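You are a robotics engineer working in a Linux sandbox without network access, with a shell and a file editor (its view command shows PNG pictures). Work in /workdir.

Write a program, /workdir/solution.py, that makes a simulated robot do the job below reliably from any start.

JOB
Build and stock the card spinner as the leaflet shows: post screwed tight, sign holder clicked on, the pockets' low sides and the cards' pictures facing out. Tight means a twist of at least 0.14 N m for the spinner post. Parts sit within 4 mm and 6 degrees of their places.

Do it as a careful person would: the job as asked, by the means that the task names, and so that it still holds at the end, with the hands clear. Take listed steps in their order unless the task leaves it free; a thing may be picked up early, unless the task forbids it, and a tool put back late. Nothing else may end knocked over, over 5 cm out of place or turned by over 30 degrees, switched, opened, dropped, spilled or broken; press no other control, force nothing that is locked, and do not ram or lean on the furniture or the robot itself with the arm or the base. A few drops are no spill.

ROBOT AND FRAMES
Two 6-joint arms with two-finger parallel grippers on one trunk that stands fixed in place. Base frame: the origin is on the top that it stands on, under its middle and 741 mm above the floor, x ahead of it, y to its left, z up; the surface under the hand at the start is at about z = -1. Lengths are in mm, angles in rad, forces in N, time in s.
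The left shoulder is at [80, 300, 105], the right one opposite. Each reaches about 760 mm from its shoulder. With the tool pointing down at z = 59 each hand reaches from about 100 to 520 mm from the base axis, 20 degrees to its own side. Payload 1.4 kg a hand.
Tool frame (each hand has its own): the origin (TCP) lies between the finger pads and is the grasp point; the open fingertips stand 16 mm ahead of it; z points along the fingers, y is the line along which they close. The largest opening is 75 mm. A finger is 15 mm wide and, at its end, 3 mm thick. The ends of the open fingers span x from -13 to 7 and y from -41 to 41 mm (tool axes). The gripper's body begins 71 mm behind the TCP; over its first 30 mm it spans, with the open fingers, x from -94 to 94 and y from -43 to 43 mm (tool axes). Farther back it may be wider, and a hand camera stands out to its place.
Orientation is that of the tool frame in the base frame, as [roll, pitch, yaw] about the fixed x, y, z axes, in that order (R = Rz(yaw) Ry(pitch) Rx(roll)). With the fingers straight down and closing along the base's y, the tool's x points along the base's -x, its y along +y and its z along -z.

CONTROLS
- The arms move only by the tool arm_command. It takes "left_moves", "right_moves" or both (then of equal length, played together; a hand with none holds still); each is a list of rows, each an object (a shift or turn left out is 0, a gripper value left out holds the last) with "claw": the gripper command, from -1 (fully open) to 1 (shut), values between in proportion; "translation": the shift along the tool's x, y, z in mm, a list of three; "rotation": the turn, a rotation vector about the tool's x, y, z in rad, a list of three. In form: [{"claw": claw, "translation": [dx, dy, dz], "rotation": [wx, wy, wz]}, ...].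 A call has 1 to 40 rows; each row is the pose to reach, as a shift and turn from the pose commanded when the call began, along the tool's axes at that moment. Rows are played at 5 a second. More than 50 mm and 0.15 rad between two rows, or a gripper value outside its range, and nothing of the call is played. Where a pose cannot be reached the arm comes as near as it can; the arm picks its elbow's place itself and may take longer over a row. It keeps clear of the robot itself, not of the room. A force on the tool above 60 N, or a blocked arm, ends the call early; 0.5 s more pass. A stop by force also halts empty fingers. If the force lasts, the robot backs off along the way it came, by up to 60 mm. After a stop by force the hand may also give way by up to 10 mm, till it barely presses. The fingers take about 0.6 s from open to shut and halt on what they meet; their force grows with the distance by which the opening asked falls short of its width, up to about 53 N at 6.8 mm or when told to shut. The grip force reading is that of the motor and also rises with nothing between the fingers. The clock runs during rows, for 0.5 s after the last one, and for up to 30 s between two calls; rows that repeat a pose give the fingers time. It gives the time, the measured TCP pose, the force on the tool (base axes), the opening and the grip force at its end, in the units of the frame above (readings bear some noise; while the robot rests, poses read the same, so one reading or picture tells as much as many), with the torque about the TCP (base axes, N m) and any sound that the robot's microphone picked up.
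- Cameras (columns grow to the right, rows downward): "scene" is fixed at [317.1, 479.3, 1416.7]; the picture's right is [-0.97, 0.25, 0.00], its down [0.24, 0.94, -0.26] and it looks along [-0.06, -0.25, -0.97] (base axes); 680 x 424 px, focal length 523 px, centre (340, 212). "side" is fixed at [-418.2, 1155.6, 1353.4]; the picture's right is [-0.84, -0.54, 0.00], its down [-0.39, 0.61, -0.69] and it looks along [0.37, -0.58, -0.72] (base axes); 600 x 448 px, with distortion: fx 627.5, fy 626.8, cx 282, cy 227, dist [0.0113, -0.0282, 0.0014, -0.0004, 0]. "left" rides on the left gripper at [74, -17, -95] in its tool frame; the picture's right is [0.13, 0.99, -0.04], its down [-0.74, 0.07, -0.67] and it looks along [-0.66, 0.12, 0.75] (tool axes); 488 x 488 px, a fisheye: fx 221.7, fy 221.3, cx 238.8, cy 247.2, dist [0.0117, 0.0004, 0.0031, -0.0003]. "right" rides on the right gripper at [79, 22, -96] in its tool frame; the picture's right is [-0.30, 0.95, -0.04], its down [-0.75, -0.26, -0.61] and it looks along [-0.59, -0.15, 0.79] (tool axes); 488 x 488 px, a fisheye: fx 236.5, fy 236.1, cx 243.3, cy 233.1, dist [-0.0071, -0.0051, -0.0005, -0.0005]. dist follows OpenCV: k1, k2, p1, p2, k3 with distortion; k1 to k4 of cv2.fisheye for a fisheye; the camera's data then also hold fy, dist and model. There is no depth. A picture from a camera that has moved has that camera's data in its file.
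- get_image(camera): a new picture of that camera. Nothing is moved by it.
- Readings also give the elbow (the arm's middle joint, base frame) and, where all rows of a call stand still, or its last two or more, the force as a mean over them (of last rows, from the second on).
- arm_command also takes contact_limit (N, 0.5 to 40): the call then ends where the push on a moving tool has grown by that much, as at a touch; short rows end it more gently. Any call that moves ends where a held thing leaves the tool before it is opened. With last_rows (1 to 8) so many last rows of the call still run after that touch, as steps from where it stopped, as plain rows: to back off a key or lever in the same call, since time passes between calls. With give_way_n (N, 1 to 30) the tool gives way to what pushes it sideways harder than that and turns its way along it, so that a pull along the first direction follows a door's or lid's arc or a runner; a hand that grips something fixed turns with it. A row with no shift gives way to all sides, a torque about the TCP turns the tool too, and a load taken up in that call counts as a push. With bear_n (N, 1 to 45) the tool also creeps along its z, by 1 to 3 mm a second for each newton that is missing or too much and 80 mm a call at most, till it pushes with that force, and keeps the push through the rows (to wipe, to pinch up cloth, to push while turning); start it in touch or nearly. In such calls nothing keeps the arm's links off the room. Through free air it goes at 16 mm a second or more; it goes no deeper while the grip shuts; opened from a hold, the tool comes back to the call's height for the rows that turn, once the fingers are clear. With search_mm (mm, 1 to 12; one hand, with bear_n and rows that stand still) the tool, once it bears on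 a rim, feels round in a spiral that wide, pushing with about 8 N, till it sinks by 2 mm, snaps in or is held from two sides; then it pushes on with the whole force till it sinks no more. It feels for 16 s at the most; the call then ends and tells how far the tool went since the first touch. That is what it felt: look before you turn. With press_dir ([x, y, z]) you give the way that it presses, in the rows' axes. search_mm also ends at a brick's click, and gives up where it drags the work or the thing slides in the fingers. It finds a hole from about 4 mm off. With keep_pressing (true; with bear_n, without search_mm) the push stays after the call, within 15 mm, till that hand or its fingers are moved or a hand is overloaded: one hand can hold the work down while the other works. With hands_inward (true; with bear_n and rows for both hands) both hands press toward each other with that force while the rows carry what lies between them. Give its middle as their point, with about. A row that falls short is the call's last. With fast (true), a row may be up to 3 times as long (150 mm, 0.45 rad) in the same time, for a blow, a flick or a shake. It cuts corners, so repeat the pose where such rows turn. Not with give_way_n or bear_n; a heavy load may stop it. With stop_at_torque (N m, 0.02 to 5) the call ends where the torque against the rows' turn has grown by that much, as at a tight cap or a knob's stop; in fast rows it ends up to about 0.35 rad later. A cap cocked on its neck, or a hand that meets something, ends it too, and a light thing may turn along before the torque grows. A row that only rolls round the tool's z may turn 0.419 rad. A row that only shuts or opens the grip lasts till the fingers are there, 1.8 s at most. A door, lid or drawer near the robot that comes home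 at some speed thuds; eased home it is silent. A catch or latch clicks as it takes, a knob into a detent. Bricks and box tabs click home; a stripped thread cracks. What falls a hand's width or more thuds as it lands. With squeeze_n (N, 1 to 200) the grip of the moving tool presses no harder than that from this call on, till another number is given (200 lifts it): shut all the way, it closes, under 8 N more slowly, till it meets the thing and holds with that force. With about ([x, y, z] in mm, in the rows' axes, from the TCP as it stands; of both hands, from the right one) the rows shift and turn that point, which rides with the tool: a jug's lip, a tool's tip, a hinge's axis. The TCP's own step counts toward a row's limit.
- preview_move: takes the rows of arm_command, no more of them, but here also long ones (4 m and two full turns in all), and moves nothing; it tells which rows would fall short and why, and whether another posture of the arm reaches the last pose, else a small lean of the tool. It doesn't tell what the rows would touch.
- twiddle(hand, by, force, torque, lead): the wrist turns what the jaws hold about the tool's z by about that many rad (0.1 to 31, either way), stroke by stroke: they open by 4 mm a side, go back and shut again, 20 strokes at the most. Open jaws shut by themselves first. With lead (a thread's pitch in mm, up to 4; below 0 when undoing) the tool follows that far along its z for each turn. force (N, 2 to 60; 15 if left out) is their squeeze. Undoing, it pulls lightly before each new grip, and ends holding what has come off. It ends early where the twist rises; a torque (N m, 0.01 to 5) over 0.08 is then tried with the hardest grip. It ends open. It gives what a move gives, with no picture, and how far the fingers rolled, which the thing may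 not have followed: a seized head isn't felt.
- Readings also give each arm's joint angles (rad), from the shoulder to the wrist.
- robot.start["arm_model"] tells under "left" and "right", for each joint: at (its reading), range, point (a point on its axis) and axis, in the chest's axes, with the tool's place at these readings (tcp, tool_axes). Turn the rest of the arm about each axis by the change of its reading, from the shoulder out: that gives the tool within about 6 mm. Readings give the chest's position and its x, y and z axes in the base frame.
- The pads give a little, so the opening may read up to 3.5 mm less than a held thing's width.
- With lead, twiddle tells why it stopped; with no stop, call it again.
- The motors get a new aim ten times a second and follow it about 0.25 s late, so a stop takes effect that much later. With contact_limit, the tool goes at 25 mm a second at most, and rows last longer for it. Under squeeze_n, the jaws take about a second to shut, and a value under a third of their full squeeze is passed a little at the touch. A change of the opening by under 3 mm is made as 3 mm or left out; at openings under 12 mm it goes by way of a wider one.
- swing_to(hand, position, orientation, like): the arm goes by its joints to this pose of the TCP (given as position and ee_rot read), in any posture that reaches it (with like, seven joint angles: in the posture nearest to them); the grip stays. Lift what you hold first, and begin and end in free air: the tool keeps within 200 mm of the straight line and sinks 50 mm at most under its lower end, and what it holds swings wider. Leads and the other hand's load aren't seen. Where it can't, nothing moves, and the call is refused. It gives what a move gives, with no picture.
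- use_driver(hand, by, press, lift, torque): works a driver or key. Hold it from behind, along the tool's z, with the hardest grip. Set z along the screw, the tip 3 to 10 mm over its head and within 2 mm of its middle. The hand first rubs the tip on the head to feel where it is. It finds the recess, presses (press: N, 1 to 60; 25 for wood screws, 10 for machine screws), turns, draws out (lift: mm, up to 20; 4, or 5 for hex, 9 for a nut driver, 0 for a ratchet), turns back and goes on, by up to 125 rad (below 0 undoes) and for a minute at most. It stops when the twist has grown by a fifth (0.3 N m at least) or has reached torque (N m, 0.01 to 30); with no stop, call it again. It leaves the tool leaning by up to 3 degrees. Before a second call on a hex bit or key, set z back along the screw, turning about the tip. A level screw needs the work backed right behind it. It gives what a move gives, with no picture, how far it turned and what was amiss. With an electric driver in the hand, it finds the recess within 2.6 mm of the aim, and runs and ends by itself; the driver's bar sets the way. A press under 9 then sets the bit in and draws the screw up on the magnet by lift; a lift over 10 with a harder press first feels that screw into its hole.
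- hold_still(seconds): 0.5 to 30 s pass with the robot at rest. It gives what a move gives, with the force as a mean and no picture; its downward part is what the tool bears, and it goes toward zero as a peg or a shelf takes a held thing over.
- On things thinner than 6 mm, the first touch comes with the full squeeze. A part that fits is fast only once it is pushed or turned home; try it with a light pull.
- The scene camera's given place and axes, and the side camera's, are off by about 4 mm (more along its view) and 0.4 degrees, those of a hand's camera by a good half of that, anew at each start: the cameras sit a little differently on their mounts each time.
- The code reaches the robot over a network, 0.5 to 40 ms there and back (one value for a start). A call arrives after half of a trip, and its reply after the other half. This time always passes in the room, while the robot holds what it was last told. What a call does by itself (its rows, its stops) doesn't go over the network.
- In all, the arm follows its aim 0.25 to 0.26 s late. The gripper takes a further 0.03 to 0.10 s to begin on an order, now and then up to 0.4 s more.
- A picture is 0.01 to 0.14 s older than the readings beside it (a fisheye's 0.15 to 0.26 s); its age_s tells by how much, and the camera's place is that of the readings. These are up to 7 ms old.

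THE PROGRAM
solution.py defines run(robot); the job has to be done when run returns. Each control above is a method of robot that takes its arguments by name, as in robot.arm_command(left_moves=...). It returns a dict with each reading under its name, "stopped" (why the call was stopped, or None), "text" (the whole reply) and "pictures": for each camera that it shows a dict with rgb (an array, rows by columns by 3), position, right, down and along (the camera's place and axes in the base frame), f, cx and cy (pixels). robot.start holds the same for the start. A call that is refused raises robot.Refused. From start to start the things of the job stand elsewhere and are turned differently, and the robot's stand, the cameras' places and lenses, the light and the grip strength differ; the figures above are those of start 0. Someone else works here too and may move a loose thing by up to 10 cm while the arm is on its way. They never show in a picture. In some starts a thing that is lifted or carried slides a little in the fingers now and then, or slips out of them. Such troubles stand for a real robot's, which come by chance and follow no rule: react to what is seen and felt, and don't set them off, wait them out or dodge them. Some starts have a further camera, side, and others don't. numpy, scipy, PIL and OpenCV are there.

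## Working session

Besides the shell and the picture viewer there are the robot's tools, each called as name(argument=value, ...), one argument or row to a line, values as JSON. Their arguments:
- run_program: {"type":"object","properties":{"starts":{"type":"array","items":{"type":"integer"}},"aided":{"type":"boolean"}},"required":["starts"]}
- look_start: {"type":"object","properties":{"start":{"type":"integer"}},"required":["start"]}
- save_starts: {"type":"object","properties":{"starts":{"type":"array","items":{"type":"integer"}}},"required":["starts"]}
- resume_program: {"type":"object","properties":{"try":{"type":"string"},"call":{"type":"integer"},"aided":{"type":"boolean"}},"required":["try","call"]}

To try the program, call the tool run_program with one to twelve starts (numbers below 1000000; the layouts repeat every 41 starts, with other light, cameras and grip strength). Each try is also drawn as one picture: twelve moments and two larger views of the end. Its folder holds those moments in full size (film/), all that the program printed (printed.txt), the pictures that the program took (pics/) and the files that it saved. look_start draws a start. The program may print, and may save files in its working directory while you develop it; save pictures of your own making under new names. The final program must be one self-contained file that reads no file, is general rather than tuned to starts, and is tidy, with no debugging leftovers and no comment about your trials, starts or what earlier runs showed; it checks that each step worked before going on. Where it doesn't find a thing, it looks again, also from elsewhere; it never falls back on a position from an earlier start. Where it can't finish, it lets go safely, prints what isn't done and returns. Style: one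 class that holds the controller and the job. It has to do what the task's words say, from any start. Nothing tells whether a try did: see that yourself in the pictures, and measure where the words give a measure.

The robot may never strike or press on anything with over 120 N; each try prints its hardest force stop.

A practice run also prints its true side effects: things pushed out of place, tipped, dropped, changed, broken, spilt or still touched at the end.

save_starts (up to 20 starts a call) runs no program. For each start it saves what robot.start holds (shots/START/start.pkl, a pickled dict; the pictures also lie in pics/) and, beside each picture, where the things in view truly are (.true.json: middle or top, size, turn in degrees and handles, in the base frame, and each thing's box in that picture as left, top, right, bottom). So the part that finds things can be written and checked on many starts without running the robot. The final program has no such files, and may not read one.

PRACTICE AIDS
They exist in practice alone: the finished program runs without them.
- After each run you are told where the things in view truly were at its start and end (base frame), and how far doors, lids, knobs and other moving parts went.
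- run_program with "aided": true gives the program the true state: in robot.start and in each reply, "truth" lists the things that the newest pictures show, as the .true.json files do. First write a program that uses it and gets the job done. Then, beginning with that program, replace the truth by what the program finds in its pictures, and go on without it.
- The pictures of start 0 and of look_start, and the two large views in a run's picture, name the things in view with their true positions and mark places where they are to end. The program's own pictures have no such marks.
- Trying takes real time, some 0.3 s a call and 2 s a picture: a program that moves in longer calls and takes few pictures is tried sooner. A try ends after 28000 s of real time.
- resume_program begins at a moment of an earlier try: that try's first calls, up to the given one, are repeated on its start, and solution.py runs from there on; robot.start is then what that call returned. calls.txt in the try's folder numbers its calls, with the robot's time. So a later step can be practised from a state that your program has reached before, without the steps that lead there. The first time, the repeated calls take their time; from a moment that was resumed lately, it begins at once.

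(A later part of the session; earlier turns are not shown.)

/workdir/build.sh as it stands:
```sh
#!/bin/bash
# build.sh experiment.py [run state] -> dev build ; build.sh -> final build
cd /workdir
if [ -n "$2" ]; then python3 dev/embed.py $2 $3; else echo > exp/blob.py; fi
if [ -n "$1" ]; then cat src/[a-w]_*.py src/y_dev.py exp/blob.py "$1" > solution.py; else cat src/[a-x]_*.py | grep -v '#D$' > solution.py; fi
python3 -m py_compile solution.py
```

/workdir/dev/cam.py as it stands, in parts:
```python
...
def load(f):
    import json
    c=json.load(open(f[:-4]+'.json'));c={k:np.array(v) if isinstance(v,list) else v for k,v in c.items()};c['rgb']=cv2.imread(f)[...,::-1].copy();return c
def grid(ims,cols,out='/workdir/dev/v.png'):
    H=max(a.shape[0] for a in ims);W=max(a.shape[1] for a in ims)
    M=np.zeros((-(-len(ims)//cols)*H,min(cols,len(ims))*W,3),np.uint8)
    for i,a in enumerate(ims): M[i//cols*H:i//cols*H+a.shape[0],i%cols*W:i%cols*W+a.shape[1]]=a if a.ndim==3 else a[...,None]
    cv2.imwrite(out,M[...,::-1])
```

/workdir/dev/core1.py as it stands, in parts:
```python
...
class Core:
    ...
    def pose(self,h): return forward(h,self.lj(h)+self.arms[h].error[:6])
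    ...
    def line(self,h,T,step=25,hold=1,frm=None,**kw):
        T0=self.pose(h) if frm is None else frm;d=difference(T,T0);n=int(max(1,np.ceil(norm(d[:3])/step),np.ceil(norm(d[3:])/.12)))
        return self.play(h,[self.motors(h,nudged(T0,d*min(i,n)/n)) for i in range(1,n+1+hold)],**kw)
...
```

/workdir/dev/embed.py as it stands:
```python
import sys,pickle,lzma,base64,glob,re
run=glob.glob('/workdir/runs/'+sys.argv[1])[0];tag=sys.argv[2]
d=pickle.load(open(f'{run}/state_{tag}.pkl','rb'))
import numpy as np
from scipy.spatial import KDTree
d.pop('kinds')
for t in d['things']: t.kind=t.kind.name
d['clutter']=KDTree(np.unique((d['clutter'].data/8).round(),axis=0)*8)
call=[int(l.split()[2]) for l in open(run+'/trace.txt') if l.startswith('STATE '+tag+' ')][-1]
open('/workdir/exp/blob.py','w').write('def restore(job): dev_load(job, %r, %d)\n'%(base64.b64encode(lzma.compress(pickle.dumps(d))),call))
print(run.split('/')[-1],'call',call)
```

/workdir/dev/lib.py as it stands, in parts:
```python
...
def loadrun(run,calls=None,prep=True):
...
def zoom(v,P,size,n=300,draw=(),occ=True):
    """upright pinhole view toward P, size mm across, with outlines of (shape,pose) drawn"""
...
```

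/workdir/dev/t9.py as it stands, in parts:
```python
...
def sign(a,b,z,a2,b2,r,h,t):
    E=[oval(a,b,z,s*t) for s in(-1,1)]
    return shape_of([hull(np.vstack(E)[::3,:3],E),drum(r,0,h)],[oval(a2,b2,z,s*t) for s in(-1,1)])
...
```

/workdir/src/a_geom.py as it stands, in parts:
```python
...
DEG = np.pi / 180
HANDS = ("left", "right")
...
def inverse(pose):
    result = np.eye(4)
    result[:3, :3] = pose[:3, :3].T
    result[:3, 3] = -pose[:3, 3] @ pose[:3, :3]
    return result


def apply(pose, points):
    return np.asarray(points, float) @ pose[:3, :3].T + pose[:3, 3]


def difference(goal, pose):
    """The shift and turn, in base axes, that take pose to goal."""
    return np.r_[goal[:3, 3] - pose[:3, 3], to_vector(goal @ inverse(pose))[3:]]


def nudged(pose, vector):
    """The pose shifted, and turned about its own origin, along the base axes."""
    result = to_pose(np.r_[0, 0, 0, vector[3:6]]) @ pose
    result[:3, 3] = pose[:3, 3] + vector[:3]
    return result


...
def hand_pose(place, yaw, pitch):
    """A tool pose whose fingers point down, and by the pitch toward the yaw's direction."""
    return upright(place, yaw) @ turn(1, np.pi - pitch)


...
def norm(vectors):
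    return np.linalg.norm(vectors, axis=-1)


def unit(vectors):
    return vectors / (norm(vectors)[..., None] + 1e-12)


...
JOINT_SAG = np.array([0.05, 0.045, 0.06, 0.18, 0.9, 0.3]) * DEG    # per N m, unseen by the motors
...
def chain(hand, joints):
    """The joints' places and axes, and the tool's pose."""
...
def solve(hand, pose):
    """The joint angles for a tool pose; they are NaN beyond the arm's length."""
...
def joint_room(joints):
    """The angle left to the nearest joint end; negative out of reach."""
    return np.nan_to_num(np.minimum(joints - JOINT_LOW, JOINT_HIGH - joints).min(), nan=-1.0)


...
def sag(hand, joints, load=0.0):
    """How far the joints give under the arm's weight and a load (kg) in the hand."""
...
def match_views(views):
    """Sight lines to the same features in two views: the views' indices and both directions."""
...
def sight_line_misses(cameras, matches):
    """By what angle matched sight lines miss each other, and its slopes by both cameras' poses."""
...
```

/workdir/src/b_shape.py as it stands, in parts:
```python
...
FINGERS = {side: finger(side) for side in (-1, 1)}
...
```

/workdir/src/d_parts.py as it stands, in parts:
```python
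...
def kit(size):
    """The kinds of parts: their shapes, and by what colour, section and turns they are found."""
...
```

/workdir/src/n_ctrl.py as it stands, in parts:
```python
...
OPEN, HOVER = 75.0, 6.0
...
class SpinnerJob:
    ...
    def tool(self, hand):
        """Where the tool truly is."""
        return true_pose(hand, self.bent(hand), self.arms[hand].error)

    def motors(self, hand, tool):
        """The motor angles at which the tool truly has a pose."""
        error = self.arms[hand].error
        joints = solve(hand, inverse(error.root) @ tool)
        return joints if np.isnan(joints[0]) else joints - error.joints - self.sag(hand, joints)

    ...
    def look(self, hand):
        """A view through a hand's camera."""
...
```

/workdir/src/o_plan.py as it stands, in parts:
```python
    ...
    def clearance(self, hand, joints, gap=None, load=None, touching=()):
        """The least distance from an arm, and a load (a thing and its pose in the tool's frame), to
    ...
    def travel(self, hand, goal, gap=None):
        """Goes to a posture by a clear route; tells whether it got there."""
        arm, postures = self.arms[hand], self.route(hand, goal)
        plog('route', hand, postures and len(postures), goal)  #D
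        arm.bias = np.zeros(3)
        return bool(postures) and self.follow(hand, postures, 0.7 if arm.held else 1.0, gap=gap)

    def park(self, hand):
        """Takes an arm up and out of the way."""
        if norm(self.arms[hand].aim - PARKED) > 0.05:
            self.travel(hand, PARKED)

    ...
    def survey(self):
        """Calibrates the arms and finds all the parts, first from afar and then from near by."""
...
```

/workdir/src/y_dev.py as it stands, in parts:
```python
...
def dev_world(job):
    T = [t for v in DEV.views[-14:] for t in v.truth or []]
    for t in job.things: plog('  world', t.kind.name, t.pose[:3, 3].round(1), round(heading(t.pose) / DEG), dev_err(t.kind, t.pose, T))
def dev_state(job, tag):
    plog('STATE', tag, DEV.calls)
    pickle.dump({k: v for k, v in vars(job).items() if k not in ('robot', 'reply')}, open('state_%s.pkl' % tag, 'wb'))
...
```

```bash
cd /workdir && cut -c1-190 runs/013_start0/trace.txt | tr -s ' '
```

```text
PLAN bearing 0.58 left
route right 1 [ 0.99 -0.08 0.52 -0.02 0.05 0.06]
 77 r follow<travel 13 [295.7 83.4 187.1] lag [1.6 2.4 1.8] F [-1 -3 0] Tz 0.02 gap 75.0 0.0 t 142.4
spinner [0.59]
 moved [ 0.08 0.95 -0.58 0. 0. 0. ] 318 err [-0.9 -3.7 -4.7] tilt 0.0/0
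route left 1 [ 0.57 -0.37 0.91 1.09 -0.14 -1.5 ]
 79 l follow<travel 20 [219.7 329.7 44. ] lag [-0.7 -0.5 0.6] F [-1 -1 1] Tz -0.06 gap 56.0 0.0 t 147.1
fit 0 bearing [80] share [0.7] 71 d [ 0.7 -0.1 -0.2 0. 0. 0. ] err [-0.1 -2.1 -4.8] tilt 0.0/0
 miss [ 1.21 0.69 -0.93]
 81 l glide<settle 4 [221.1 330.7 44. ] lag [0. 0.6 0.9] F [0 0 1] Tz 0.0 gap 56.0 0.0 t 148.5
 miss [-0.19 -0.3 -0.89]
 82 l glide<take_hold 4 [222.8 330.7 26.4] lag [0.5 2.3 0.3] F [1 1 0] Tz 0.0 gap 56.0 0.0 t 149.8
 miss [-0.48 -2.83 -4.33]
 83 l glide<settle 4 [223.2 330.5 23.7] lag [0.8 2.1 1.6] F [0 1 2] Tz 0.01 gap 56.0 0.1 t 151.1
 miss [-0.81 -2.61 -1.61]
 84 l glide<settle 4 [222.8 328.5 23.6] lag [1.3 2.8 3.2] F [1 2 4] Tz -0.07 gap 56.0 0.1 t 152.4
 miss [-0.48 -0.7 -1.6 ]
 85 l glide<settle 4 [223.2 327.7 23.5] lag [2.1 2.4 4.1] F [0 2 6] Tz -0.04 gap 56.0 0.0 t 153.7
 miss [-0.93 0.16 -1.45]
 86 l glide<settle 4 [223.2 327.7 23.6] lag [2.6 2.8 5.2] F [0 1 7] Tz -0.03 gap 56.0 0.2 t 155.1
 miss [-0.88 0.18 -1.54]
 87 l glide<settle 4 [223.3 327.7 23.5] lag [3.3 2.5 6.2] F [1 2 9] Tz -0.02 gap 56.0 0.1 t 156.4
 miss [-0.95 0.15 -1.45]
 88 l glide<settle 4 [223.3 327.1 23.6] lag [4. 2. 7.2] F [ 0 3 12] Tz -0.1 gap 56.0 0.0 t 157.7
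 miss [-0.99 0.71 -1.52]
 89 l glide<settle 4 [222.8 327.7 23.9] lag [4.2 2.5 8.5] F [ 0 0 12] Tz -0.01 gap 56.0 0.0 t 159.0
 90 l move_fingers<take_hold 4 [222. 326.1 23.6] lag [3.4 0.9 8.3] F [0 1 9] Tz 0.02 gap 37.0 36.0 t 160.9
 91 l glide<pick 6 [218.7 324.5 32.9] lag [-0. -0.9 -2.2] F [ 0 1 -2] Tz 0.0 gap 37.0 36.5 t 162.6
route left 3 [-0.17 0.24 0.07 1.29 -0.14 -1.72]
 92 l follow<travel 24 [376.8 175.5 111.8] lag [-1.6 0.7 1.1] F [0 1 0] Tz -0.01 gap 37.0 36.2 t 168.6
spinner [0.56]
 moved [ 0.38 -0.05 0.51 0. 0. 0. ] 512 err [-0.5 -3.8 -4.2] tilt 0.0/0
fit 1 foot [93] share [0.68] 197 d [ 0.2 -0.3 -0.7 -0. 0. -0. ] err [-0.4 -4.1 -4.9] tilt 0.0/0
fit 2 foot [94] share [0.6] 318 d [0.1 0.5 0.2 0. 0. 0. ] err [-0.5 -3.3 -3.9] tilt 0.0/0
fit 3 bearing [93, 94] share [0.6] 125 d [-0.6 0.9 0.6 -0. -0.5 -0. ] err [-1. -1.7 -7.3] tilt 0.7/1
 miss [ 2.47 -2.18 -4.05]
 95 l glide<settle 4 [379.3 174.4 109. ] lag [-0.4 0.2 1.1] F [ 4 -1 0] Tz -0.05 gap 37.0 36.2 t 170.2
 miss [-0.01 -1.01 -1.23]
 96 l glide<settle 4 [379.6 173.9 107.6] lag [-0.1 0.6 0.9] F [0 0 0] Tz -0.01 gap 37.0 36.3 t 171.5
 miss [-0.3 -0.49 0.25]
 97 l glide<settle 4 [379. 173. 106.5] lag [-0.5 0.2 -0.3] F [1 0 0] Tz -0.06 gap 37.0 36.6 t 172.8
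 miss [0.34 0.34 1.27]
 98 l glide<settle 4 [379.4 173. 107.8] lag [0. 0.9 0.1] F [0 0 0] Tz 0.04 gap 37.0 36.6 t 174.2
 miss [-0.05 0.41 -0.02]
spinner [0.58]
 moved [-0.46 -0.49 0.52 0. 0. 0. ] 501 err [-1. -4.3 -3.7] tilt 0.0/0
fit 4 foot [99] share [0.67] 187 d [ 0.1 -0.3 -0.3 -0. 0. -0. ] err [-0.9 -4.6 -3.9] tilt 0.0/0
fit 5 foot [100] share [0.61] 314 d [0.2 0.6 0. 0. 0. 0. ] err [-0.8 -3.6 -3.6] tilt 0.0/0
fit 6 bearing [99, 100] share [0.59] 125 d [ 0.2 -0. 0.6 -0. 0.3 -0. ] err [-0.5 -2.6 -7.8] tilt 0.2/0
 miss [-0.55 0.3 1.03]
 101 l glide<settle 4 [378.6 173.2 107.9] lag [-0.2 1.5 -0.8] F [1 0 0] Tz 0.02 gap 37.0 37.0 t 175.8
 miss [0.28 0.06 0.96]
spinner [0.61]
 moved [0. 0.18 0.02 0. 0. 0. ] 494 err [-1. -4.1 -3.6] tilt 0.0/0
fit 7 foot [102] share [0.68] 183 d [ 0. -0.2 -0.4 -0. 0. -0. ] err [-1. -4.3 -4. ] tilt 0.0/0
fit 8 foot [103] share [0.62] 310 d [ 0.2 0.5 -0.1 0. 0. 0. ] err [-0.8 -3.6 -3.7] tilt 0.0/0
fit 9 bearing [102, 103] share [0.59] 125 d [-0.1 0. -0.2 -0. 0.1 -0. ] err [-0.3 -2.2 -7.6] tilt 0.2/0
 104 l glide<lower 6 [378.5 173.4 96.6] lag [-0.6 1.1 1. ] F [0 0 0] Tz 0.0 gap 37.0 36.5 t 177.8
 sunk [-0.4 -0.04 59.4 ] aim 58.48
 105 l glide<lower 5 [378.3 173.5 85.4] lag [-0.7 1.3 0.9] F [-2 0 -1] Tz 0.01 gap 37.0 36.8 t 179.3
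 sunk [-0.65 -0.16 48.18] aim 47.4
 106 l glide<lower 5 [378.6 174.2 74.6] lag [-0.5 1.8 1.2] F [1 0 1] Tz 0.01 gap 37.0 36.7 t 180.8
 sunk [-0.68 0.73 37.35] aim 36.18
 107 l glide<lower 5 [378.7 174.1 63.5] lag [-0.4 1.7 0.9] F [ 0 0 -1] Tz -0.02 gap 37.0 36.6 t 182.3
 sunk [-0.53 0.78 26.24] aim 25.35
 108 l glide<lower 5 [378.4 174.3 52.9] lag [-0.6 2.2 1.5] F [0 0 1] Tz 0.02 gap 37.0 36.4 t 183.8
 sunk [-0.92 0.77 15.71] aim 14.24
 109 l glide<lower 5 [378.6 174.2 41.4] lag [-0.5 1.9 0.5] F [1 0 1] Tz 0.0 gap 37.0 36.9 t 185.4
 sunk [-0.73 0.78 4.16] aim 3.71
 110 l glide<lower 4 [378.5 174.3 34.6] lag [-0.5 2.1 0.4] F [ 0 0 -1] Tz -0.01 gap 37.0 36.5 t 186.7
 sunk [-0.84 0.8 -2.61] aim -3
 111 l move_fingers<let_go 4 [378.4 174. 34.7] lag [-0.6 1.7 0.5] F [0 0 0] Tz -0.01 gap 55.0 0.0 t 188.2
 112 l glide<let_go 5 [378.6 173.8 50.4] lag [-0.2 2.3 -5.1] F [ 0 0 -1] Tz 0.01 gap 55.0 0.1 t 189.7
route left 2 [ 0. -0.55 -0.05 1.4 0. 0. ]
 115 l follow<travel 18 [244.2 297.2 321.3] lag [ 1.9 1.1 -1.4] F [ 0 -1 0] Tz 0.04 gap 55.0 0.0 t 194.4
route right 1 [ 0. -0.55 -0.05 1.4 0. 0. ]
 116 r follow<travel 13 [ 239.6 -308.1 317.3] lag [ 0.2 0.2 -3.2] F [ 0 1 -2] Tz -0.06 gap 75.0 0.1 t 197.6
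PLAN turntable 0.2 left
route right 1 [ 0.59 -0.29 0.54 0.22 0.57 0.11]
 117 r follow<travel 11 [310.8 -21.2 228. ] lag [ 0.2 -1.4 2.7] F [ 1 -1 2] Tz 0.01 gap 75.0 0.0 t 201.2
spinner [0.59]
 moved [-0.13 0.92 -0.25 -0. 0. 0. ] 346 
route left 1 [ 0.9 0.3 0.2 1.24 -0.25 -1.12]
 119 l follow<travel 20 [297. 481.8 71.4] lag [0.7 0.1 1. ] F [2 2 0] Tz 0.01 gap 55.0 0.1 t 205.8
fit 10 turntable [120] share [0.55] 353 d [-1.9 -0.8 1.4 0. 0. 0. ] err [-0.3 -3. -3.9] yaw -0 tilt 0.0/0
 miss [-2.47 -1.12 0.35]
 121 l glide<settle 4 [296.1 480.1 71. ] lag [ 1.2 -0.3 -0.7] F [1 1 0] Tz 0.0 gap 55.0 0.1 t 207.2
 miss [-1.48 0.61 0.7 ]
 122 l glide<settle 4 [294. 478.9 71.3] lag [ 0.4 -1.8 -1.1] F [0 1 1] Tz 0.0 gap 55.0 0.1 t 208.5
 miss [0.61 1.79 0.42]
 123 l glide<settle 4 [293.6 481.8 73.6] lag [-0.3 -0.3 0.9] F [ 1 0 -1] Tz -0.01 gap 55.0 0.0 t 209.9
 miss [ 0.93 -1.11 -1.93]
 124 l glide<settle 4 [293.4 481.7 72. ] lag [-0.7 -0.3 0.7] F [1 1 0] Tz -0.01 gap 55.0 0.0 t 211.2
 miss [ 1.14 -1.02 -0.34]
 125 l glide<settle 4 [293.6 481.5 72.3] lag [-1. -0.2 1.2] F [ 0 -1 0] Tz -0.02 gap 55.0 0.1 t 212.5
 miss [ 1.01 -0.78 -0.63]
 126 l glide<take_hold 5 [297.4 475.7 45.7] lag [-1.3 1.7 1.2] F [-1 0 0] Tz -0.02 gap 55.0 0.0 t 214.0
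 miss [ 1.22 -2.79 -4.69]
 127 l glide<settle 4 [297.2 474.9 42. ] lag [-1.5 0.9 1.5] F [0 0 0] Tz -0.01 gap 55.0 0.1 t 215.3
 miss [ 1.41 -1.98 -0.97]
 128 l glide<settle 4 [299.3 473.4 41. ] lag [-0.8 1.4 1.4] F [0 2 0] Tz -0.02 gap 55.0 0.2 t 216.6
 miss [-0.67 -0.53 0.06]
 129 l glide<settle 4 [298.7 472.6 39.2] lag [-1. 1.1 -0.3] F [0 0 1] Tz -0.03 gap 55.0 0.1 t 218.0
 miss [-0.02 0.28 1.81]
 130 l glide<settle 4 [298.5 471.9 40.2] lag [-1.1 0.1 -0.6] F [0 0 0] Tz 0.0 gap 55.0 0.1 t 219.3
 miss [0.16 1.03 0.85]
 131 l glide<settle 4 [298.7 472.3 41.2] lag [-1.5 0.4 -0.2] F [0 0 0] Tz 0.01 gap 55.0 0.0 t 220.6
 miss [-0.03 0.6 -0.16]
 132 l move_fingers<take_hold 4 [299.4 472.8 41.2] lag [-0.6 0.5 -0.2] F [0 0 0] Tz 0.02 gap 36.0 53.3 t 222.1
 133 l glide<pick 7 [297.8 472.9 48.3] lag [ -2.2 0.4 -17.9] F [-2 -3 -9] Tz 0.01 gap 36.0 53.2 t 224.0
route left 3 [-0.61 0.19 0.1 1.28 0.28 1.78]
 134 l follow<travel 40 [308.3 368.7 244.9] lag [-15.9 -6.9 -20.7] F [-2 1 -9] Tz -0.04 gap 36.0 53.1 t 233.5
 135 l follow<travel 22 [367.7 171. 120.6] lag [-9.5 -3.2 -7.3] F [ 0 -1 -2] Tz 0.0 gap 36.0 52.3 t 238.4
spinner [0.45]
 moved [ 0.2 -0.61 -0.05 0. 0. 0. ] 285 err [-0.9 -3.8 -3.9] tilt 0.0/0
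fit 11 foot [136] share [0.] 0 d [0. 0. 0. 0. 0. 0.] err [-0.9 -3.8 -3.9] tilt 0.0/0
fit 12 foot [137] share [0.52] 221 d [ 0. -0.1 -0.1 -0. 0. 0. ] err [-0.9 -3.9 -4.1] tilt 0.0/0
fit 13 turntable [136, 137] share [0.72] 698 d [ 0.4 -0.1 3.9 -0.1 1.5 -0. ] err [ 0.9 -3. -5.4] yaw 0 tilt 1.8/1
 miss [9.73 1.34 7.22]
 138 l glide<settle 4 [368. 170.3 120.8] lag [-8. -1. -6.7] F [ 0 0 -2] Tz 0.02 gap 36.0 52.9 t 240.0
 miss [9.77 2.1 6.99]
 139 l glide<settle 7 [377. 171.2 119.7] lag [ -8.9 -2.1 -14.7] F [ 0 -1 -7] Tz 0.04 gap 36.0 52.4 t 241.9
 miss [1.7 1.15 8.17]
 140 l glide<settle 6 [378.9 172.6 123.4] lag [ -8.2 -1.6 -16.6] F [ 0 0 -6] Tz -0.03 gap 36.0 52.5 t 243.7
 miss [-0.19 -0.25 4.37]
 141 l glide<settle 4 [379.1 172.8 127. ] lag [ -8.2 -2.2 -16.1] F [ 3 -2 -6] Tz -0.01 gap 36.0 53.1 t 245.0
 miss [-0.43 -0.48 0.86]
 142 l glide<settle 4 [379. 172.5 127.1] lag [ -7.9 -2. -16.6] F [ 0 -1 -6] Tz 0.03 gap 36.0 52.6 t 246.3
 miss [-0.29 -0.18 0.67]
spinner [0.56]
 moved [ 0.15 0.14 -0.05 -0. 0. 0. ] 294 err [-0.8 -3.6 -4. ] tilt 0.0/0
fit 14 foot [143] share [0.] 0 d [0. 0. 0. 0. 0. 0.] err [-0.8 -3.6 -4. ] tilt 0.0/0
fit 15 foot [144] share [0.61] 231 d [-0.1 0. -0.1 -0. 0. 0. ] err [-0.9 -3.6 -4.1] tilt 0.0/0
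fit 16 turntable [143, 144] share [0.75] 699 d [ 0.1 0.1 0.1 0. -0.1 0. ] err [-0.3 -4.6 -4.9] yaw -0 tilt 3.8/3
 145 l glide<lower 6 [378.6 172.6 115.3] lag [ -8.6 -2.7 -15.3] F [-3 2 -7] Tz -0.03 gap 36.0 53.1 t 248.3
 sunk [ 0.26 0.04 48.9 ] aim 48.4
 146 l glide<lower 5 [379. 172.4 103.3] lag [ -8.1 -2.6 -15.9] F [-2 2 -8] Tz -0.01 gap 36.0 52.9 t 249.8
 sunk [-0.44 -0.15 36.87] aim 36.9
 147 l glide<lower 6 [378.7 172.6 92.4] lag [ -8.1 -1.6 -14.9] F [ 0 0 -7] Tz 0.02 gap 36.0 52.8 t 251.6
 sunk [-0.26 -0.11 25.92] aim 24.87
 148 l glide<lower 5 [378.5 172.1 83.1] lag [ -8.7 -3.2 -13.2] F [-1 0 -5] Tz -0.04 gap 36.0 52.3 t 253.1
 sunk [-0.48 0.43 16.7 ] aim 13.92
 149 l glide<lower 5 [379. 172.9 76.9] lag [ -7.9 -1.5 -10.2] F [ 0 -2 -4] Tz 0.01 gap 36.0 52.9 t 254.6
 sunk [-0.37 -0.74 10.47] aim 4.7
 150 l glide<lower 16 [378.5 172.7 68.6] lag [ -8.3 -1.8 -12.4] F [-3 -1 -4] Tz -0.05 gap 36.0 53.0 t 258.3
 sunk [-0.46 -0.24 2.14] aim -1.53
 151 l glide<lower 2 [378.6 172.7 68.6] lag [ -8.4 -2.1 -10.9] F [-1 1 -4] Tz -0.02 gap 36.0 53.3 t 259.2
 sunk [-0.46 -0.24 2.12] aim -3
 152 l glide<lower 14 [378.6 172.7 68.6] lag [ -8.4 -2.2 -10.9] F [-2 0 -4] Tz -0.07 gap 36.0 52.7 t 262.5
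 sunk [-0.49 -0.25 2.12] aim -3
 153 l glide<lower 14 [378.8 172.9 65.5] lag [ -8.2 -2.1 -13.9] F [-1 -1 -6] Tz -0.01 gap 36.0 52.9 t 265.9
 sunk [-0.41 -0.56 -0.93] aim -3
 154 l move_fingers<let_go 4 [380.5 174.8 67.6] lag [ -6.5 -0.4 -11.8] F [ 0 0 -2] Tz 0.02 gap 54.0 0.1 t 267.4
 155 l glide<let_go 5 [384.3 172.8 103.6] lag [-2.7 -2.6 -5.8] F [ 1 -1 -1] Tz 0.0 gap 54.0 0.1 t 268.9
route left 1 [ 0. -0.55 -0.05 1.4 0. 0. ]
 158 l follow<travel 22 [243.2 297. 321.4] lag [ 0.9 0.9 -1.3] F [ 0 -2 3] Tz 0.04 gap 54.0 0.0 t 273.9
route right 1 [ 0. -0.55 -0.05 1.4 0. 0. ]
 159 r follow<travel 11 [ 243.7 -306.3 321.3] lag [4.2 1.9 0.8] F [ 1 -1 0] Tz -0.04 gap 75.0 0.0 t 276.7
STATE turntable 159
```

```bash
cd /workdir/dev && cat >> lib.py <<'E'
def showfit(run,ids,size=None,n=250,cols=4,plain=True,at=None):
    run=glob.glob(f'/workdir/runs/{run}')[0].split('/')[-1];X=pickle.load(open(f'/workdir/runs/{run}/log.pkl','rb'))['extra'];ims=[]
    for i in ids:
        x=X[i];d=loadrun(run,calls=(min(x['calls']),max(x['calls'])));K=kit(x['size']);s=K[x['name']].shape
        for c in x['calls'][:2]:
            v=d['by'][c];P=apply(x['pose'],s.middle if at is None else at)
            if plain: ims.append(zoom(v,P,size or 3*s.reach,n))
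            ims.append(zoom(v,P,size or 3*s.reach,n,draw=[(s,x['pose'])]+[(K[k].shape,p) for k,p in x['others'] if norm(p[:3,3]-P)<170]+[b for b in v.robot if b[0] in (FINGERS[1],FINGERS[-1])]*0))
    grid(ims,cols)
E
sed -i 's/+\[b for b in v.robot if b\[0\] in (FINGERS\[1\],FINGERS\[-1\])\]\*0//' lib.py
rm -f v.png; python3 -c "
from lib import *
showfit('013*',[0,9],90,330,3)"
```

```text
(no output)
```

View /workdir/dev/v.png

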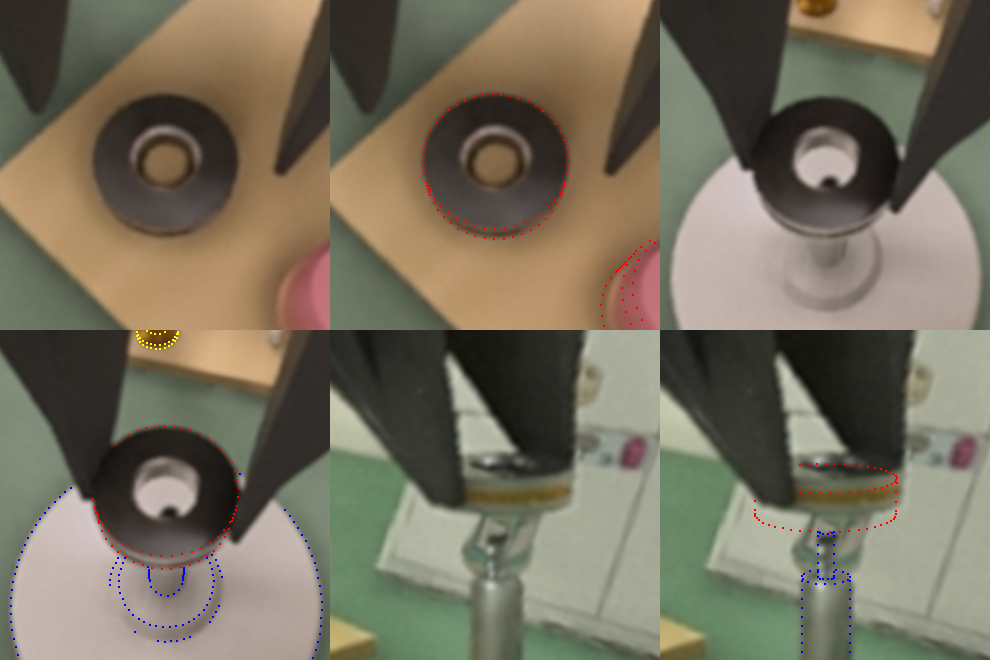

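```bash
cd /workdir/dev && cat >> lib.py <<'E'
def viewfix(v,V):
    """free pose correction of one view against calibrated views"""
    W=[v]+V;M=match_views(W);k=M[0]==0;M=[m[k] for m in M];C=np.array([w.pose for w in W]);x=np.zeros(6);sp=np.r_[5,5,5,.02,.02,.02]
    for tol in np.r_[np.geomspace(.02,.0015,10),[.0015]*5]:
        C[0]=nudged(v.pose,x);m,J=sight_line_misses(C,M);w=tol/(tol**2+m**2/4);J=J[:,:6]*w[:,None];N=J.T@J+np.diag(sp**-2.);x-=np.linalg.solve(N,J.T@(w*m)+x/sp**2)
    return x,np.sqrt(np.diag(np.linalg.inv(N))),int((abs(m)<.003).sum())
E
cat > t4.py <<'E'
from lib import *
V=loadrun('011_start0')['views'];d=loadrun('013_start0')
for c in (80,93,102,113,120,156,78,118):
    v=d['by'][c];x,s,n=viewfix(v,sorted(V,key=lambda w:norm(w.pose[:3,3]-v.pose[:3,3]))[:14]);T=nudged(v.pose,x)@inverse(v.pose)@v.tool
    print(c,v.joints,n,x*[1,1,1,57,57,57],'+-',s[:3],'tcp',T[:3,3]-v.tool[:3,3])
E
python3 t4.py
```

```text
80 [ 0.56 -0.37  0.92  1.09 -0.13 -1.5 ] 108 [ 1.61  0.25 -5.18  0.61 -0.14  0.07] +- [0.15 0.29 0.28] tcp [ 1.81  1.33 -4.81]
93 [-0.16  0.23  0.08  1.29 -0.14 -1.71] 364 [-1.04  0.09  0.8  -0.02  0.07 -0.1 ] +- [0.32 0.21 0.33] tcp [-1.07  0.09  0.8 ]
102 [-0.17  0.25  0.09  1.28 -0.14 -1.72] 354 [-0.25  0.6   0.26 -0.08  0.23 -0.12] +- [0.34 0.22 0.3 ] tcp [-0.55  0.5   0.25]
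113 [-0.17  0.29  0.26  1.07 -0.14 -1.72] 285 [ 0.74 -1.71 -1.59  0.3  -0.08  0.4 ] +- [0.38 0.24 0.18] tcp [ 0.47 -1.28 -1.3 ]
120 [ 0.9   0.3   0.2   1.24 -0.25 -1.12] 14 [ 4.18  4.04 -3.36  0.09  0.73  0.11] +- [1.39 0.42 0.43] tcp [ 2.66  4.15 -2.84]
156 [-0.58  0.24  0.14  1.22  0.23  1.81] 210 [-0.45 -0.65 -2.3  -0.2  -0.1  -0.32] +- [0.23 0.16 0.12] tcp [-0.53 -0.92 -2.17]
78 [ 0.99 -0.06  0.5  -0.    0.04  0.07] 589 [-0.23 -1.3  -3.79  0.37 -0.55  0.02] +- [0.22 0.2  0.4 ] tcp [-0.65 -1.52 -2.38]
118 [ 0.58 -0.3   0.54  0.23  0.57  0.1 ] 903 [ 0.45 -0.09 -2.25  0.21 -0.17 -0.12] +- [0.18 0.15 0.22] tcp [ 0.54 -0.4  -1.66]
```

```bash
cd /workdir && cat > exp/e5.py <<'E'
def experiment(job):
    job.survey(); rng = np.random.default_rng(1); dev_world(job); dev_state(job, 'survey')
    P = np.array([t.pose[:3, 3] for t in job.things])
    for hand in HANDS:
        Q = []
        while len(Q) < 45:
            p = P[rng.integers(len(P))] + [rng.normal() * 80 - 30, rng.normal() * 80, rng.uniform(20, 250)]
            T = hand_pose(p, rng.uniform(-3, 3), rng.uniform(-0.4, 1.0)); q = job.motors(hand, T); C = T @ job.arms[hand].mount
            if joint_room(q) > 0.03 and (unit(P - C[:3, 3]) @ C[:3, 2] > 0.7).mean() > 0.3 and job.clearance(hand, q, OPEN) > 22: Q.append(q)
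        while Q:
            q = Q.pop(int(np.argmin([abs(q - job.arms[hand].aim) @ [1, .3, .3, .3, .3, 1] for q in Q])))
            if job.travel(hand, q, OPEN): job.look(hand)
        job.park(hand)
E
./build.sh exp/e5.py
```

```text
(no output)
```

run_program(
  starts=[0,4,17],
  aided=true,
)

```text
start 0: the program ran to its end; ended at 354 s after 258 calls; force stops 0; side effects: none; picture: runs/014_start0/film.png
truly, at the start (base frame, mm): thrust bearing middle [223.0, 329.0, 13.0], turned -27.0 degrees; spinner turntable middle [300.0, 475.0, 27.0], turned 118.0 degrees; oval sign middle [396.0, 327.0, 40.0], turned 86.0 degrees; card pocket middle [241.0, -55.0, 42.0], turned 90.0 degrees; sleeved greeting middle [245.0, -168.0, 75.0], turned -90.0 degrees; card pocket middle [287.0, -55.0, 42.0], turned 90.0 degrees; sleeved greeting middle [291.0, -168.0, 75.0], turned -90.0 degrees; card pocket middle [334.0, -55.0, 42.0], turned 90.0 degrees; sleeved greeting middle [338.0, -168.0, 75.0], turned -90.0 degrees; card pocket middle [380.0, -55.0, 42.0], turned 89.0 degrees; sleeved greeting middle [384.0, -168.0, 75.0], turned -90.0 degrees; card pocket middle [427.0, -55.0, 42.0], turned 90.0 degrees; sleeved greeting middle [431.0, -168.0, 75.0], turned -90.0 degrees; spinner post middle [331.0, 315.0, 66.0], turned 41.0 degrees; sign holder middle [279.0, 331.0, 22.0], turned 70.0 degrees; spinner foot middle [379.0, 178.0, 42.0], turned -99.0 degrees
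truly, at the end (base frame, mm): thrust bearing middle [223.0, 329.0, 13.0], turned -27.0 degrees; spinner turntable middle [300.0, 475.0, 27.0], turned 118.0 degrees; oval sign middle [396.0, 327.0, 40.0], turned 86.0 degrees; card pocket middle [241.0, -55.0, 42.0], turned 90.0 degrees; sleeved greeting middle [245.0, -168.0, 75.0], turned -90.0 degrees; card pocket middle [287.0, -55.0, 42.0], turned 90.0 degrees; sleeved greeting middle [291.0, -168.0, 75.0], turned -90.0 degrees; card pocket middle [334.0, -55.0, 42.0], turned 90.0 degrees; sleeved greeting middle [338.0, -168.0, 75.0], turned -90.0 degrees; card pocket middle [380.0, -55.0, 42.0], turned 89.0 degrees; sleeved greeting middle [384.0, -168.0, 75.0], turned -90.0 degrees; card pocket middle [427.0, -55.0, 42.0], turned 90.0 degrees; sleeved greeting middle [431.0, -168.0, 75.0], turned -90.0 degrees; spinner post middle [331.0, 315.0, 66.0], turned 41.0 degrees; sign holder middle [279.0, 331.0, 22.0], turned 70.0 degrees; tea towel middle [317.0, -440.0, 20.0], its own corners [[330.0, -567.0, 0.0], [369.0, -425.0, 1.0], [284.0, -351.0, 0.0], [228.0, -516.0, 0.0]], 22% lying open

start 4: the program ran to its end; ended at 360 s after 260 calls; force stops 0; side effects: none; picture: runs/014_start4/film.png
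truly, at the start (base frame, mm): thrust bearing middle [276.0, 191.0, 12.0], turned 67.0 degrees; spinner turntable middle [367.0, 303.0, 25.0], turned -16.0 degrees; oval sign middle [440.0, 176.0, 36.0], turned 16.0 degrees; card pocket middle [237.0, -174.0, 38.0], turned 87.0 degrees; sleeved greeting middle [234.0, -273.0, 67.0], turned -93.0 degrees; card pocket middle [277.0, -176.0, 38.0], turned 87.0 degrees; sleeved greeting middle [275.0, -275.0, 67.0], turned -93.0 degrees; card pocket middle [318.0, -179.0, 38.0], turned 87.0 degrees; sleeved greeting middle [315.0, -278.0, 67.0], turned -93.0 degrees; card pocket middle [359.0, -181.0, 38.0], turned 87.0 degrees; sleeved greeting middle [356.0, -280.0, 67.0], turned -93.0 degrees; card pocket middle [399.0, -183.0, 38.0], turned 87.0 degrees; sleeved greeting middle [396.0, -282.0, 67.0], turned -93.0 degrees; spinner post middle [375.0, 193.0, 59.0], turned -59.0 degrees; sign holder middle [324.0, 183.0, 21.0], turned 145.0 degrees; turntable board middle [362.0, 271.0, 10.0], turned -99.0 degrees
truly, at the end (base frame, mm): thrust bearing middle [276.0, 191.0, 12.0], turned 67.0 degrees; spinner turntable middle [367.0, 303.0, 25.0], turned -16.0 degrees; oval sign middle [440.0, 176.0, 36.0], turned 16.0 degrees; card pocket middle [237.0, -174.0, 38.0], turned 87.0 degrees; sleeved greeting middle [234.0, -273.0, 67.0], turned -93.0 degrees; card pocket middle [277.0, -176.0, 38.0], turned 87.0 degrees; sleeved greeting middle [275.0, -275.0, 67.0], turned -93.0 degrees; card pocket middle [318.0, -179.0, 38.0], turned 87.0 degrees; sleeved greeting middle [315.0, -278.0, 67.0], turned -93.0 degrees; card pocket middle [359.0, -181.0, 38.0], turned 87.0 degrees; sleeved greeting middle [356.0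, -280.0, 67.0], turned -93.0 degrees; card pocket middle [399.0, -183.0, 38.0], turned 87.0 degrees; sleeved greeting middle [396.0, -282.0, 67.0], turned -93.0 degrees; spinner post middle [375.0, 193.0, 59.0], turned -59.0 degrees; sign holder middle [324.0, 183.0, 21.0], turned 145.0 degrees; pocket rack middle [315.0, -227.0, 13.0], turned -93.0 degrees

start 17: the program ran to its end; ended at 335 s after 256 calls; force stops 0; side effects: none; picture: runs/014_start17/film.png
truly, at the start (base frame, mm): thrust bearing middle [183.0, -129.0, 5.0], turned -138.0 degrees; spinner turntable middle [301.0, -19.0, 19.0], turned 25.0 degrees; oval sign middle [349.0, -192.0, 32.0], turned -70.0 degrees; card pocket middle [100.0, -471.0, 34.0], turned 71.0 degrees; sleeved greeting middle [68.0, -577.0, 66.0], turned -109.0 degrees; card pocket middle [143.0, -486.0, 34.0], turned 71.0 degrees; sleeved greeting middle [111.0, -591.0, 66.0], turned -109.0 degrees; card pocket middle [187.0, -500.0, 34.0], turned 71.0 degrees; sleeved greeting middle [154.0, -606.0, 66.0], turned -109.0 degrees; card pocket middle [230.0, -515.0, 34.0], turned 71.0 degrees; sleeved greeting middle [197.0, -620.0, 66.0], turned -109.0 degrees; card pocket middle [273.0, -529.0, 34.0], turned 71.0 degrees; sleeved greeting middle [241.0, -635.0, 66.0], turned -109.0 degrees; spinner post middle [301.0, -166.0, 58.0], turned 60.0 degrees; sign holder middle [235.0, -145.0, 15.0], turned 50.0 degrees; yellow t-shirt middle [353.0, 296.0, 20.0], its own corners (two of the hem, then the upper outer ends) [[385.0, 338.0, -7.0], [364.0, 275.0, -8.0], [353.0, 208.0, -7.0], [333.0, 368.0, -7.0]], the middle of its top edge [326.0, 246.0, 14.0], 20% lying open
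truly, at the end (base frame, mm): thrust bearing middle [183.0, -129.0, 5.0], turned -138.0 degrees; spinner turntable middle [301.0, -19.0, 19.0], turned 25.0 degrees; oval sign middle [349.0, -192.0, 32.0], turned -70.0 degrees; card pocket middle [100.0, -471.0, 34.0], turned 71.0 degrees; sleeved greeting middle [68.0, -577.0, 66.0], turned -109.0 degrees; card pocket middle [143.0, -486.0, 34.0], turned 71.0 degrees; sleeved greeting middle [111.0, -591.0, 66.0], turned -109.0 degrees; card pocket middle [187.0, -500.0, 34.0], turned 71.0 degrees; sleeved greeting middle [154.0, -606.0, 66.0], turned -109.0 degrees; card pocket middle [230.0, -515.0, 34.0], turned 71.0 degrees; sleeved greeting middle [197.0, -620.0, 66.0], turned -109.0 degrees; card pocket middle [273.0, -529.0, 34.0], turned 71.0 degrees; sleeved greeting middle [241.0, -635.0, 66.0], turned -109.0 degrees; spinner post middle [301.0, -166.0, 58.0], turned 60.0 degrees; sign holder middle [235.0, -145.0, 15.0], turned 50.0 degrees; spinner foot middle [254.0, -330.0, 34.0], turned -77.0 degrees
```

```bash
cd /workdir/dev && cat > ba.py <<'E'
from lib import *
for s in sys.argv[1:]:
    d=loadrun(f'014_start{s}',prep=False);V=d['views'];t=time.time();M=match_views(V);n=len(V)
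    x=np.zeros((n,6));sp=np.tile(np.r_[5,5,5,.015,.015,.015],n);cols=np.hstack([6*i[:,None]+np.arange(6) for i in M[:2]]).ravel()
    for tol in np.r_[np.geomspace(.015,.0015,10),[.0015]*8]:
        C=np.array([nudged(v.pose,y) for v,y in zip(V,x)]);m,J=sight_line_misses(C,M);w=tol/(tol**2+m**2/4)
        A=csr_matrix(((J*w[:,None]).ravel(),cols,12*np.arange(len(m)+1)),(len(m),6*n));N=(A.T@A).toarray()
        x-=np.linalg.solve(N+np.diag(sp**-2.),A.T@(w*m)+x.ravel()/sp**2).reshape(n,6)
    print(s,n,len(m),(abs(m)<.003).mean(),time.time()-t,x.std(0)*[1,1,1,57,57,57])
    # raw motor angles and previous ones
    L=d['log'];calls=[int(l.split()[0]) for l in open(f'/workdir/runs/014_start{s}/trace.txt') if l.startswith('  ') and l.split()[0].isdigit()]
    raw=[];prev=[]
    for v in V:
        k=[i for i,c in enumerate(calls) if c<v.call and L[i][1]==v.hand];raw.append(L[k[-1]][3]);prev.append(L[k[-2]][3])
    pickle.dump(dict(C=np.array([nudged(v.pose,y) for v,y in zip(V,x)]),N=N,hand=[v.hand for v in V],joints=np.array([v.joints for v in V]),raw=np.array(raw),prev=np.array(prev),mount=[v.mount for v in V],err=d['err'],M=M,pose=[v.pose for v in V]),open(f'ba{s}.pkl','wb'))
E
export OMP_NUM_THREADS=1 OPENBLAS_NUM_THREADS=1; python3 ba.py 0 17 > /tmp/a & python3 ba.py 4 > /tmp/b; wait; cat /tmp/a /tmp/b
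cat > ba2.py <<'E'
from lib import *
def setup(s):
    d=pickle.load(open(f'ba{s}.pkl','rb'));n=len(d['C']);d['n']=n
    d['x']=np.array([difference(c,p) for c,p in zip(d['C'],d['pose'])])
    d['J']=[];d['Jm']=[];d['ch']=[]
    for h,q,p in zip(d['hand'],d['joints'],d['pose']):
        P,A,T=chain(h,q+d['err'][h].joints);P=apply(d['err'][h].root,P);d['ch'].append((P,A,T))
        d['J'].append(np.vstack([np.cross(A,p[:3,3]-P).T,A.T]));d['Jm'].append(np.kron(np.eye(2),T[:3,:3]))
    d['J']=np.array(d['J']);d['Jm']=np.array(d['Jm']);d['tau']=np.array([sag(h,q)/JOINT_SAG for h,q in zip(d['hand'],d['raw'])])
    return d
def cols(d,terms):
    B=[];names=[];n=d['n'];q=d['raw'];J=d['J']
    def add(name,c,sp,shared=False):
        for h in (HANDS if not shared else ('',)):
            B.append((c*np.array([h in x for x in d['hand']])[:,None]*sp).ravel());names.append((name,h[:1],sp))
    for j in range(6): add('off%d'%(j+1),J[:,:,j]*DEG,1.5);add('mnt%d'%j,d['Jm'][:,:,j]*(1 if j<3 else DEG),3 if j<3 else .3)
    for j in range(3): add('root%d'%j,np.tile(np.eye(6)[j],(n,1)),(5,.3,5)[j])
    for t in terms:
        k,j=t[:-1],int(t[-1])-1
        f={'gain':q[:,j],'sq':q[:,j]**2,'cube':q[:,j]**3,'sag':d['tau'][:,j],'sgn':np.tanh(d['tau'][:,j]/.05),'dir':np.sign(q[:,j]-d['prev'][:,j])}.get(k)
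        if f is not None: add(t,J[:,:,j]*f[:,None]*DEG,.5 if k!='sag' else .3)
        if k=='len': add(t,np.array([np.r_[unit(c[0][j+1]-c[0][j]),0,0,0] for c in d['ch']]),2)
        if k=='tilt': add(t,np.array([np.r_[np.cross(np.eye(3)[j],p[:3,3]-c[0][0]),np.eye(3)[j]] for c,p in zip(d['ch'],d['pose'])])*DEG,.3)
    return np.array(B).T,names
def evid(d,terms,noise=(.3,.05),ret=False):
    B,names=cols(d,terms);n=d['n']
    if 'S' not in d: d['S']=np.linalg.inv(d['N']/4+np.diag(np.tile(np.r_[[20]*3,[.06]*3],n)**-2.))
    if d.get('noise')!=noise: d['W']=np.linalg.inv(d['S']+np.diag(np.tile(np.r_[[noise[0]]*3,[noise[1]*DEG]*3],n)**2));d['noise']=noise
    W=d['W'];x=d['x'].ravel();H=B.T@W@B+np.eye(len(names));th=np.linalg.solve(H,B.T@W@x);r=x-B@th
    e=r@W@r+th@th+np.linalg.slogdet(H)[1]
    return (e,{(a,b):t*sp for (a,b,sp),t in zip(names,th)},r.reshape(-1,6)) if ret else e
if __name__=='__main__':
    D=[setup(s) for s in (0,4,17)];T=[]
    ALL=[k+str(j) for k in('gain','sq','cube','sag','sgn','dir') for j in range(1,7)]+['len1','len2','len3','len4','tilt1','tilt2']
    print([round(evid(d,T)) for d in D],[6*d['n'] for d in D])
    for it in range(10):
        E=sorted((sum(evid(d,T+[t]) for d in D),t) for t in ALL if t not in T);T.append(E[0][1]);print([(round(e),t) for e,t in E[:4]])
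    R=[evid(d,T,ret=True) for d in D]
    for t in T: print(t,np.array([r[1][t,h] for r in R for h in 'lr']).round(3))
E
python3 ba2.py
```

```text
0 124 244062 0.6177241848382788 43.139421224594116 [0.79 1.04 0.99 0.19 0.18 0.19]
17 123 199734 0.5527551643686103 30.180275201797485 [1.04 1.03 1.31 0.22 0.22 0.24]
4 125 201142 0.6085750365413489 36.02376341819763 [0.97 1.02 0.91 0.21 0.23 0.22]
[4944, 6368, 6494] [744, 750, 738]
[(16371, 'dir6'), (16714, 'dir5'), (17244, 'sgn4'), (17296, 'sag4')]
[(15198, 'dir5'), (15717, 'sgn4'), (15806, 'sag4'), (15919, 'dir4')]
[(14472, 'sgn4'), (14534, 'sag4'), (14719, 'dir4'), (14832, 'dir1')]
[(14098, 'dir1'), (14112, 'dir4'), (14198, 'tilt1'), (14254, 'dir2')]
[(13741, 'dir4'), (13834, 'tilt1'), (13861, 'dir2'), (13894, 'cube2')]
[(13489, 'tilt1'), (13513, 'dir2'), (13542, 'cube2'), (13545, 'len1')]
[(13260, 'dir2'), (13269, 'cube2'), (13300, 'dir3'), (13327, 'len1')]
[(12680, 'dir3'), (13024, 'cube2'), (13065, 'gain3'), (13085, 'sgn2')]
[(12418, 'cube2'), (12461, 'sgn2'), (12554, 'gain6'), (12584, 'cube3')]
[(12287, 'gain6'), (12307, 'len1'), (12312, 'sq2'), (12351, 'len2')]
dir6 [-0.16 -0.07 -0.1  -0.11 -0.11 -0.15]
dir5 [-0.09 -0.1  -0.13 -0.1  -0.12 -0.12]
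sgn4 [0.1  0.09 0.16 0.2  0.04 0.16]
dir1 [-0.03 -0.02 -0.07 -0.07 -0.06 -0.04]
dir4 [-0.07 -0.05 -0.1  -0.05 -0.07 -0.04]
tilt1 [-0.18  0.17  0.09 -0.04  0.17 -0.08]
dir2 [-0.09 -0.06 -0.08 -0.08 -0.07 -0.09]
dir3 [-0.09 -0.04 -0.09 -0.07 -0.06 -0.08]
cube2 [ 0.69  0.08 -0.18 -0.29  0.02  0.59]
gain6 [ 0.03  0.01 -0.03 -0.01 -0.04 -0.1 ]
```

```bash
cd /workdir/dev && cat > ba3.py <<'E'
from ba2 import *
import matplotlib; matplotlib.use('Agg'); import matplotlib.pyplot as plt
T=['dir%d'%j for j in range(1,7)]+['sgn4']
fig,ax=plt.subplots(6,6,figsize=(15,10),sharey=True)
for a,s in enumerate((0,4,17)):
    d=setup(s);e,th,r=evid(d,T,ret=True);dq=np.linalg.solve(d['J'],r[...,None])[...,0]/DEG
    for b,h in enumerate(HANDS):
        k=np.array([x==h for x in d['hand']])
        for j in range(6): ax[2*a+b,j].plot(d['raw'][k,j],dq[k,j],'.',ms=4);ax[2*a+b,j].set_ylim(-1,1)
    print(s,r.std(0)*[1,1,1,57,57,57],np.median(abs(r),0)*[1,1,1,57,57,57])
plt.tight_layout();plt.savefig('v.png',dpi=75)
E
rm -f v.png; python3 ba3.py
```

```text
Traceback (most recent call last):
  File "/workdir/dev/ba3.py", line 2, in <module>
    import matplotlib; matplotlib.use('Agg'); import matplotlib.pyplot as plt
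    ^^^^^^^^^^^^^^^^^
ModuleNotFoundError: No module named 'matplotlib'
```

View /workdir/dev/v.png

```text
The path /workdir/dev/v.png does not exist. Please provide a valid path.
```

```bash
cd /workdir/dev && cat >> lib.py <<'E'
def plot(x,y,xr,yr,size=(190,130),title=''):
    im=np.full((size[1],size[0],3),255,np.uint8);f=lambda a,b:(int((a-xr[0])/(xr[1]-xr[0])*size[0]),int((yr[1]-b)/(yr[1]-yr[0])*size[1]))
    cv2.line(im,f(xr[0],0),f(xr[1],0),(200,200,200));cv2.line(im,f(0,yr[0]),f(0,yr[1]),(200,200,200));cv2.rectangle(im,(0,0),(size[0]-1,size[1]-1),(0,0,0))
    for a,b in zip(x,y): cv2.circle(im,f(a,np.clip(b,*yr)),1,(0,0,200),-1)
    cv2.putText(im,title,(3,12),0,.4,(0,0,0));return im
E
cat > ba3.py <<'E'
from ba2 import *
T=['dir%d'%j for j in range(1,7)]+['sgn4'];ims=[]
for a,s in enumerate((0,4,17)):
    d=setup(s);e,th,r=evid(d,T,(.8,.15),ret=True);dq=np.linalg.solve(d['J'],r[...,None])[...,0]/DEG
    for b,h in enumerate(HANDS):
        k=np.array([x==h for x in d['hand']])
        for j in range(6): ims.append(plot(d['raw'][k,j],dq[k,j],(-2,2),(-1,1),title=f'{s}{h[0]} q{j+1}'))
    print(s,r.std(0)*[1,1,1,57,57,57],np.median(abs(r),0)*[1,1,1,57,57,57])
grid(ims,6)
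E
rm -f v.png; python3 ba3.py
```

```text
0 [0.66 0.93 0.95 0.15 0.15 0.15] [0.41 0.58 0.61 0.1  0.08 0.1 ]
4 [0.79 0.74 0.87 0.16 0.18 0.18] [0.41 0.5  0.61 0.11 0.13 0.1 ]
17 [0.92 0.98 1.04 0.18 0.19 0.17] [0.59 0.68 0.54 0.12 0.11 0.12]
```

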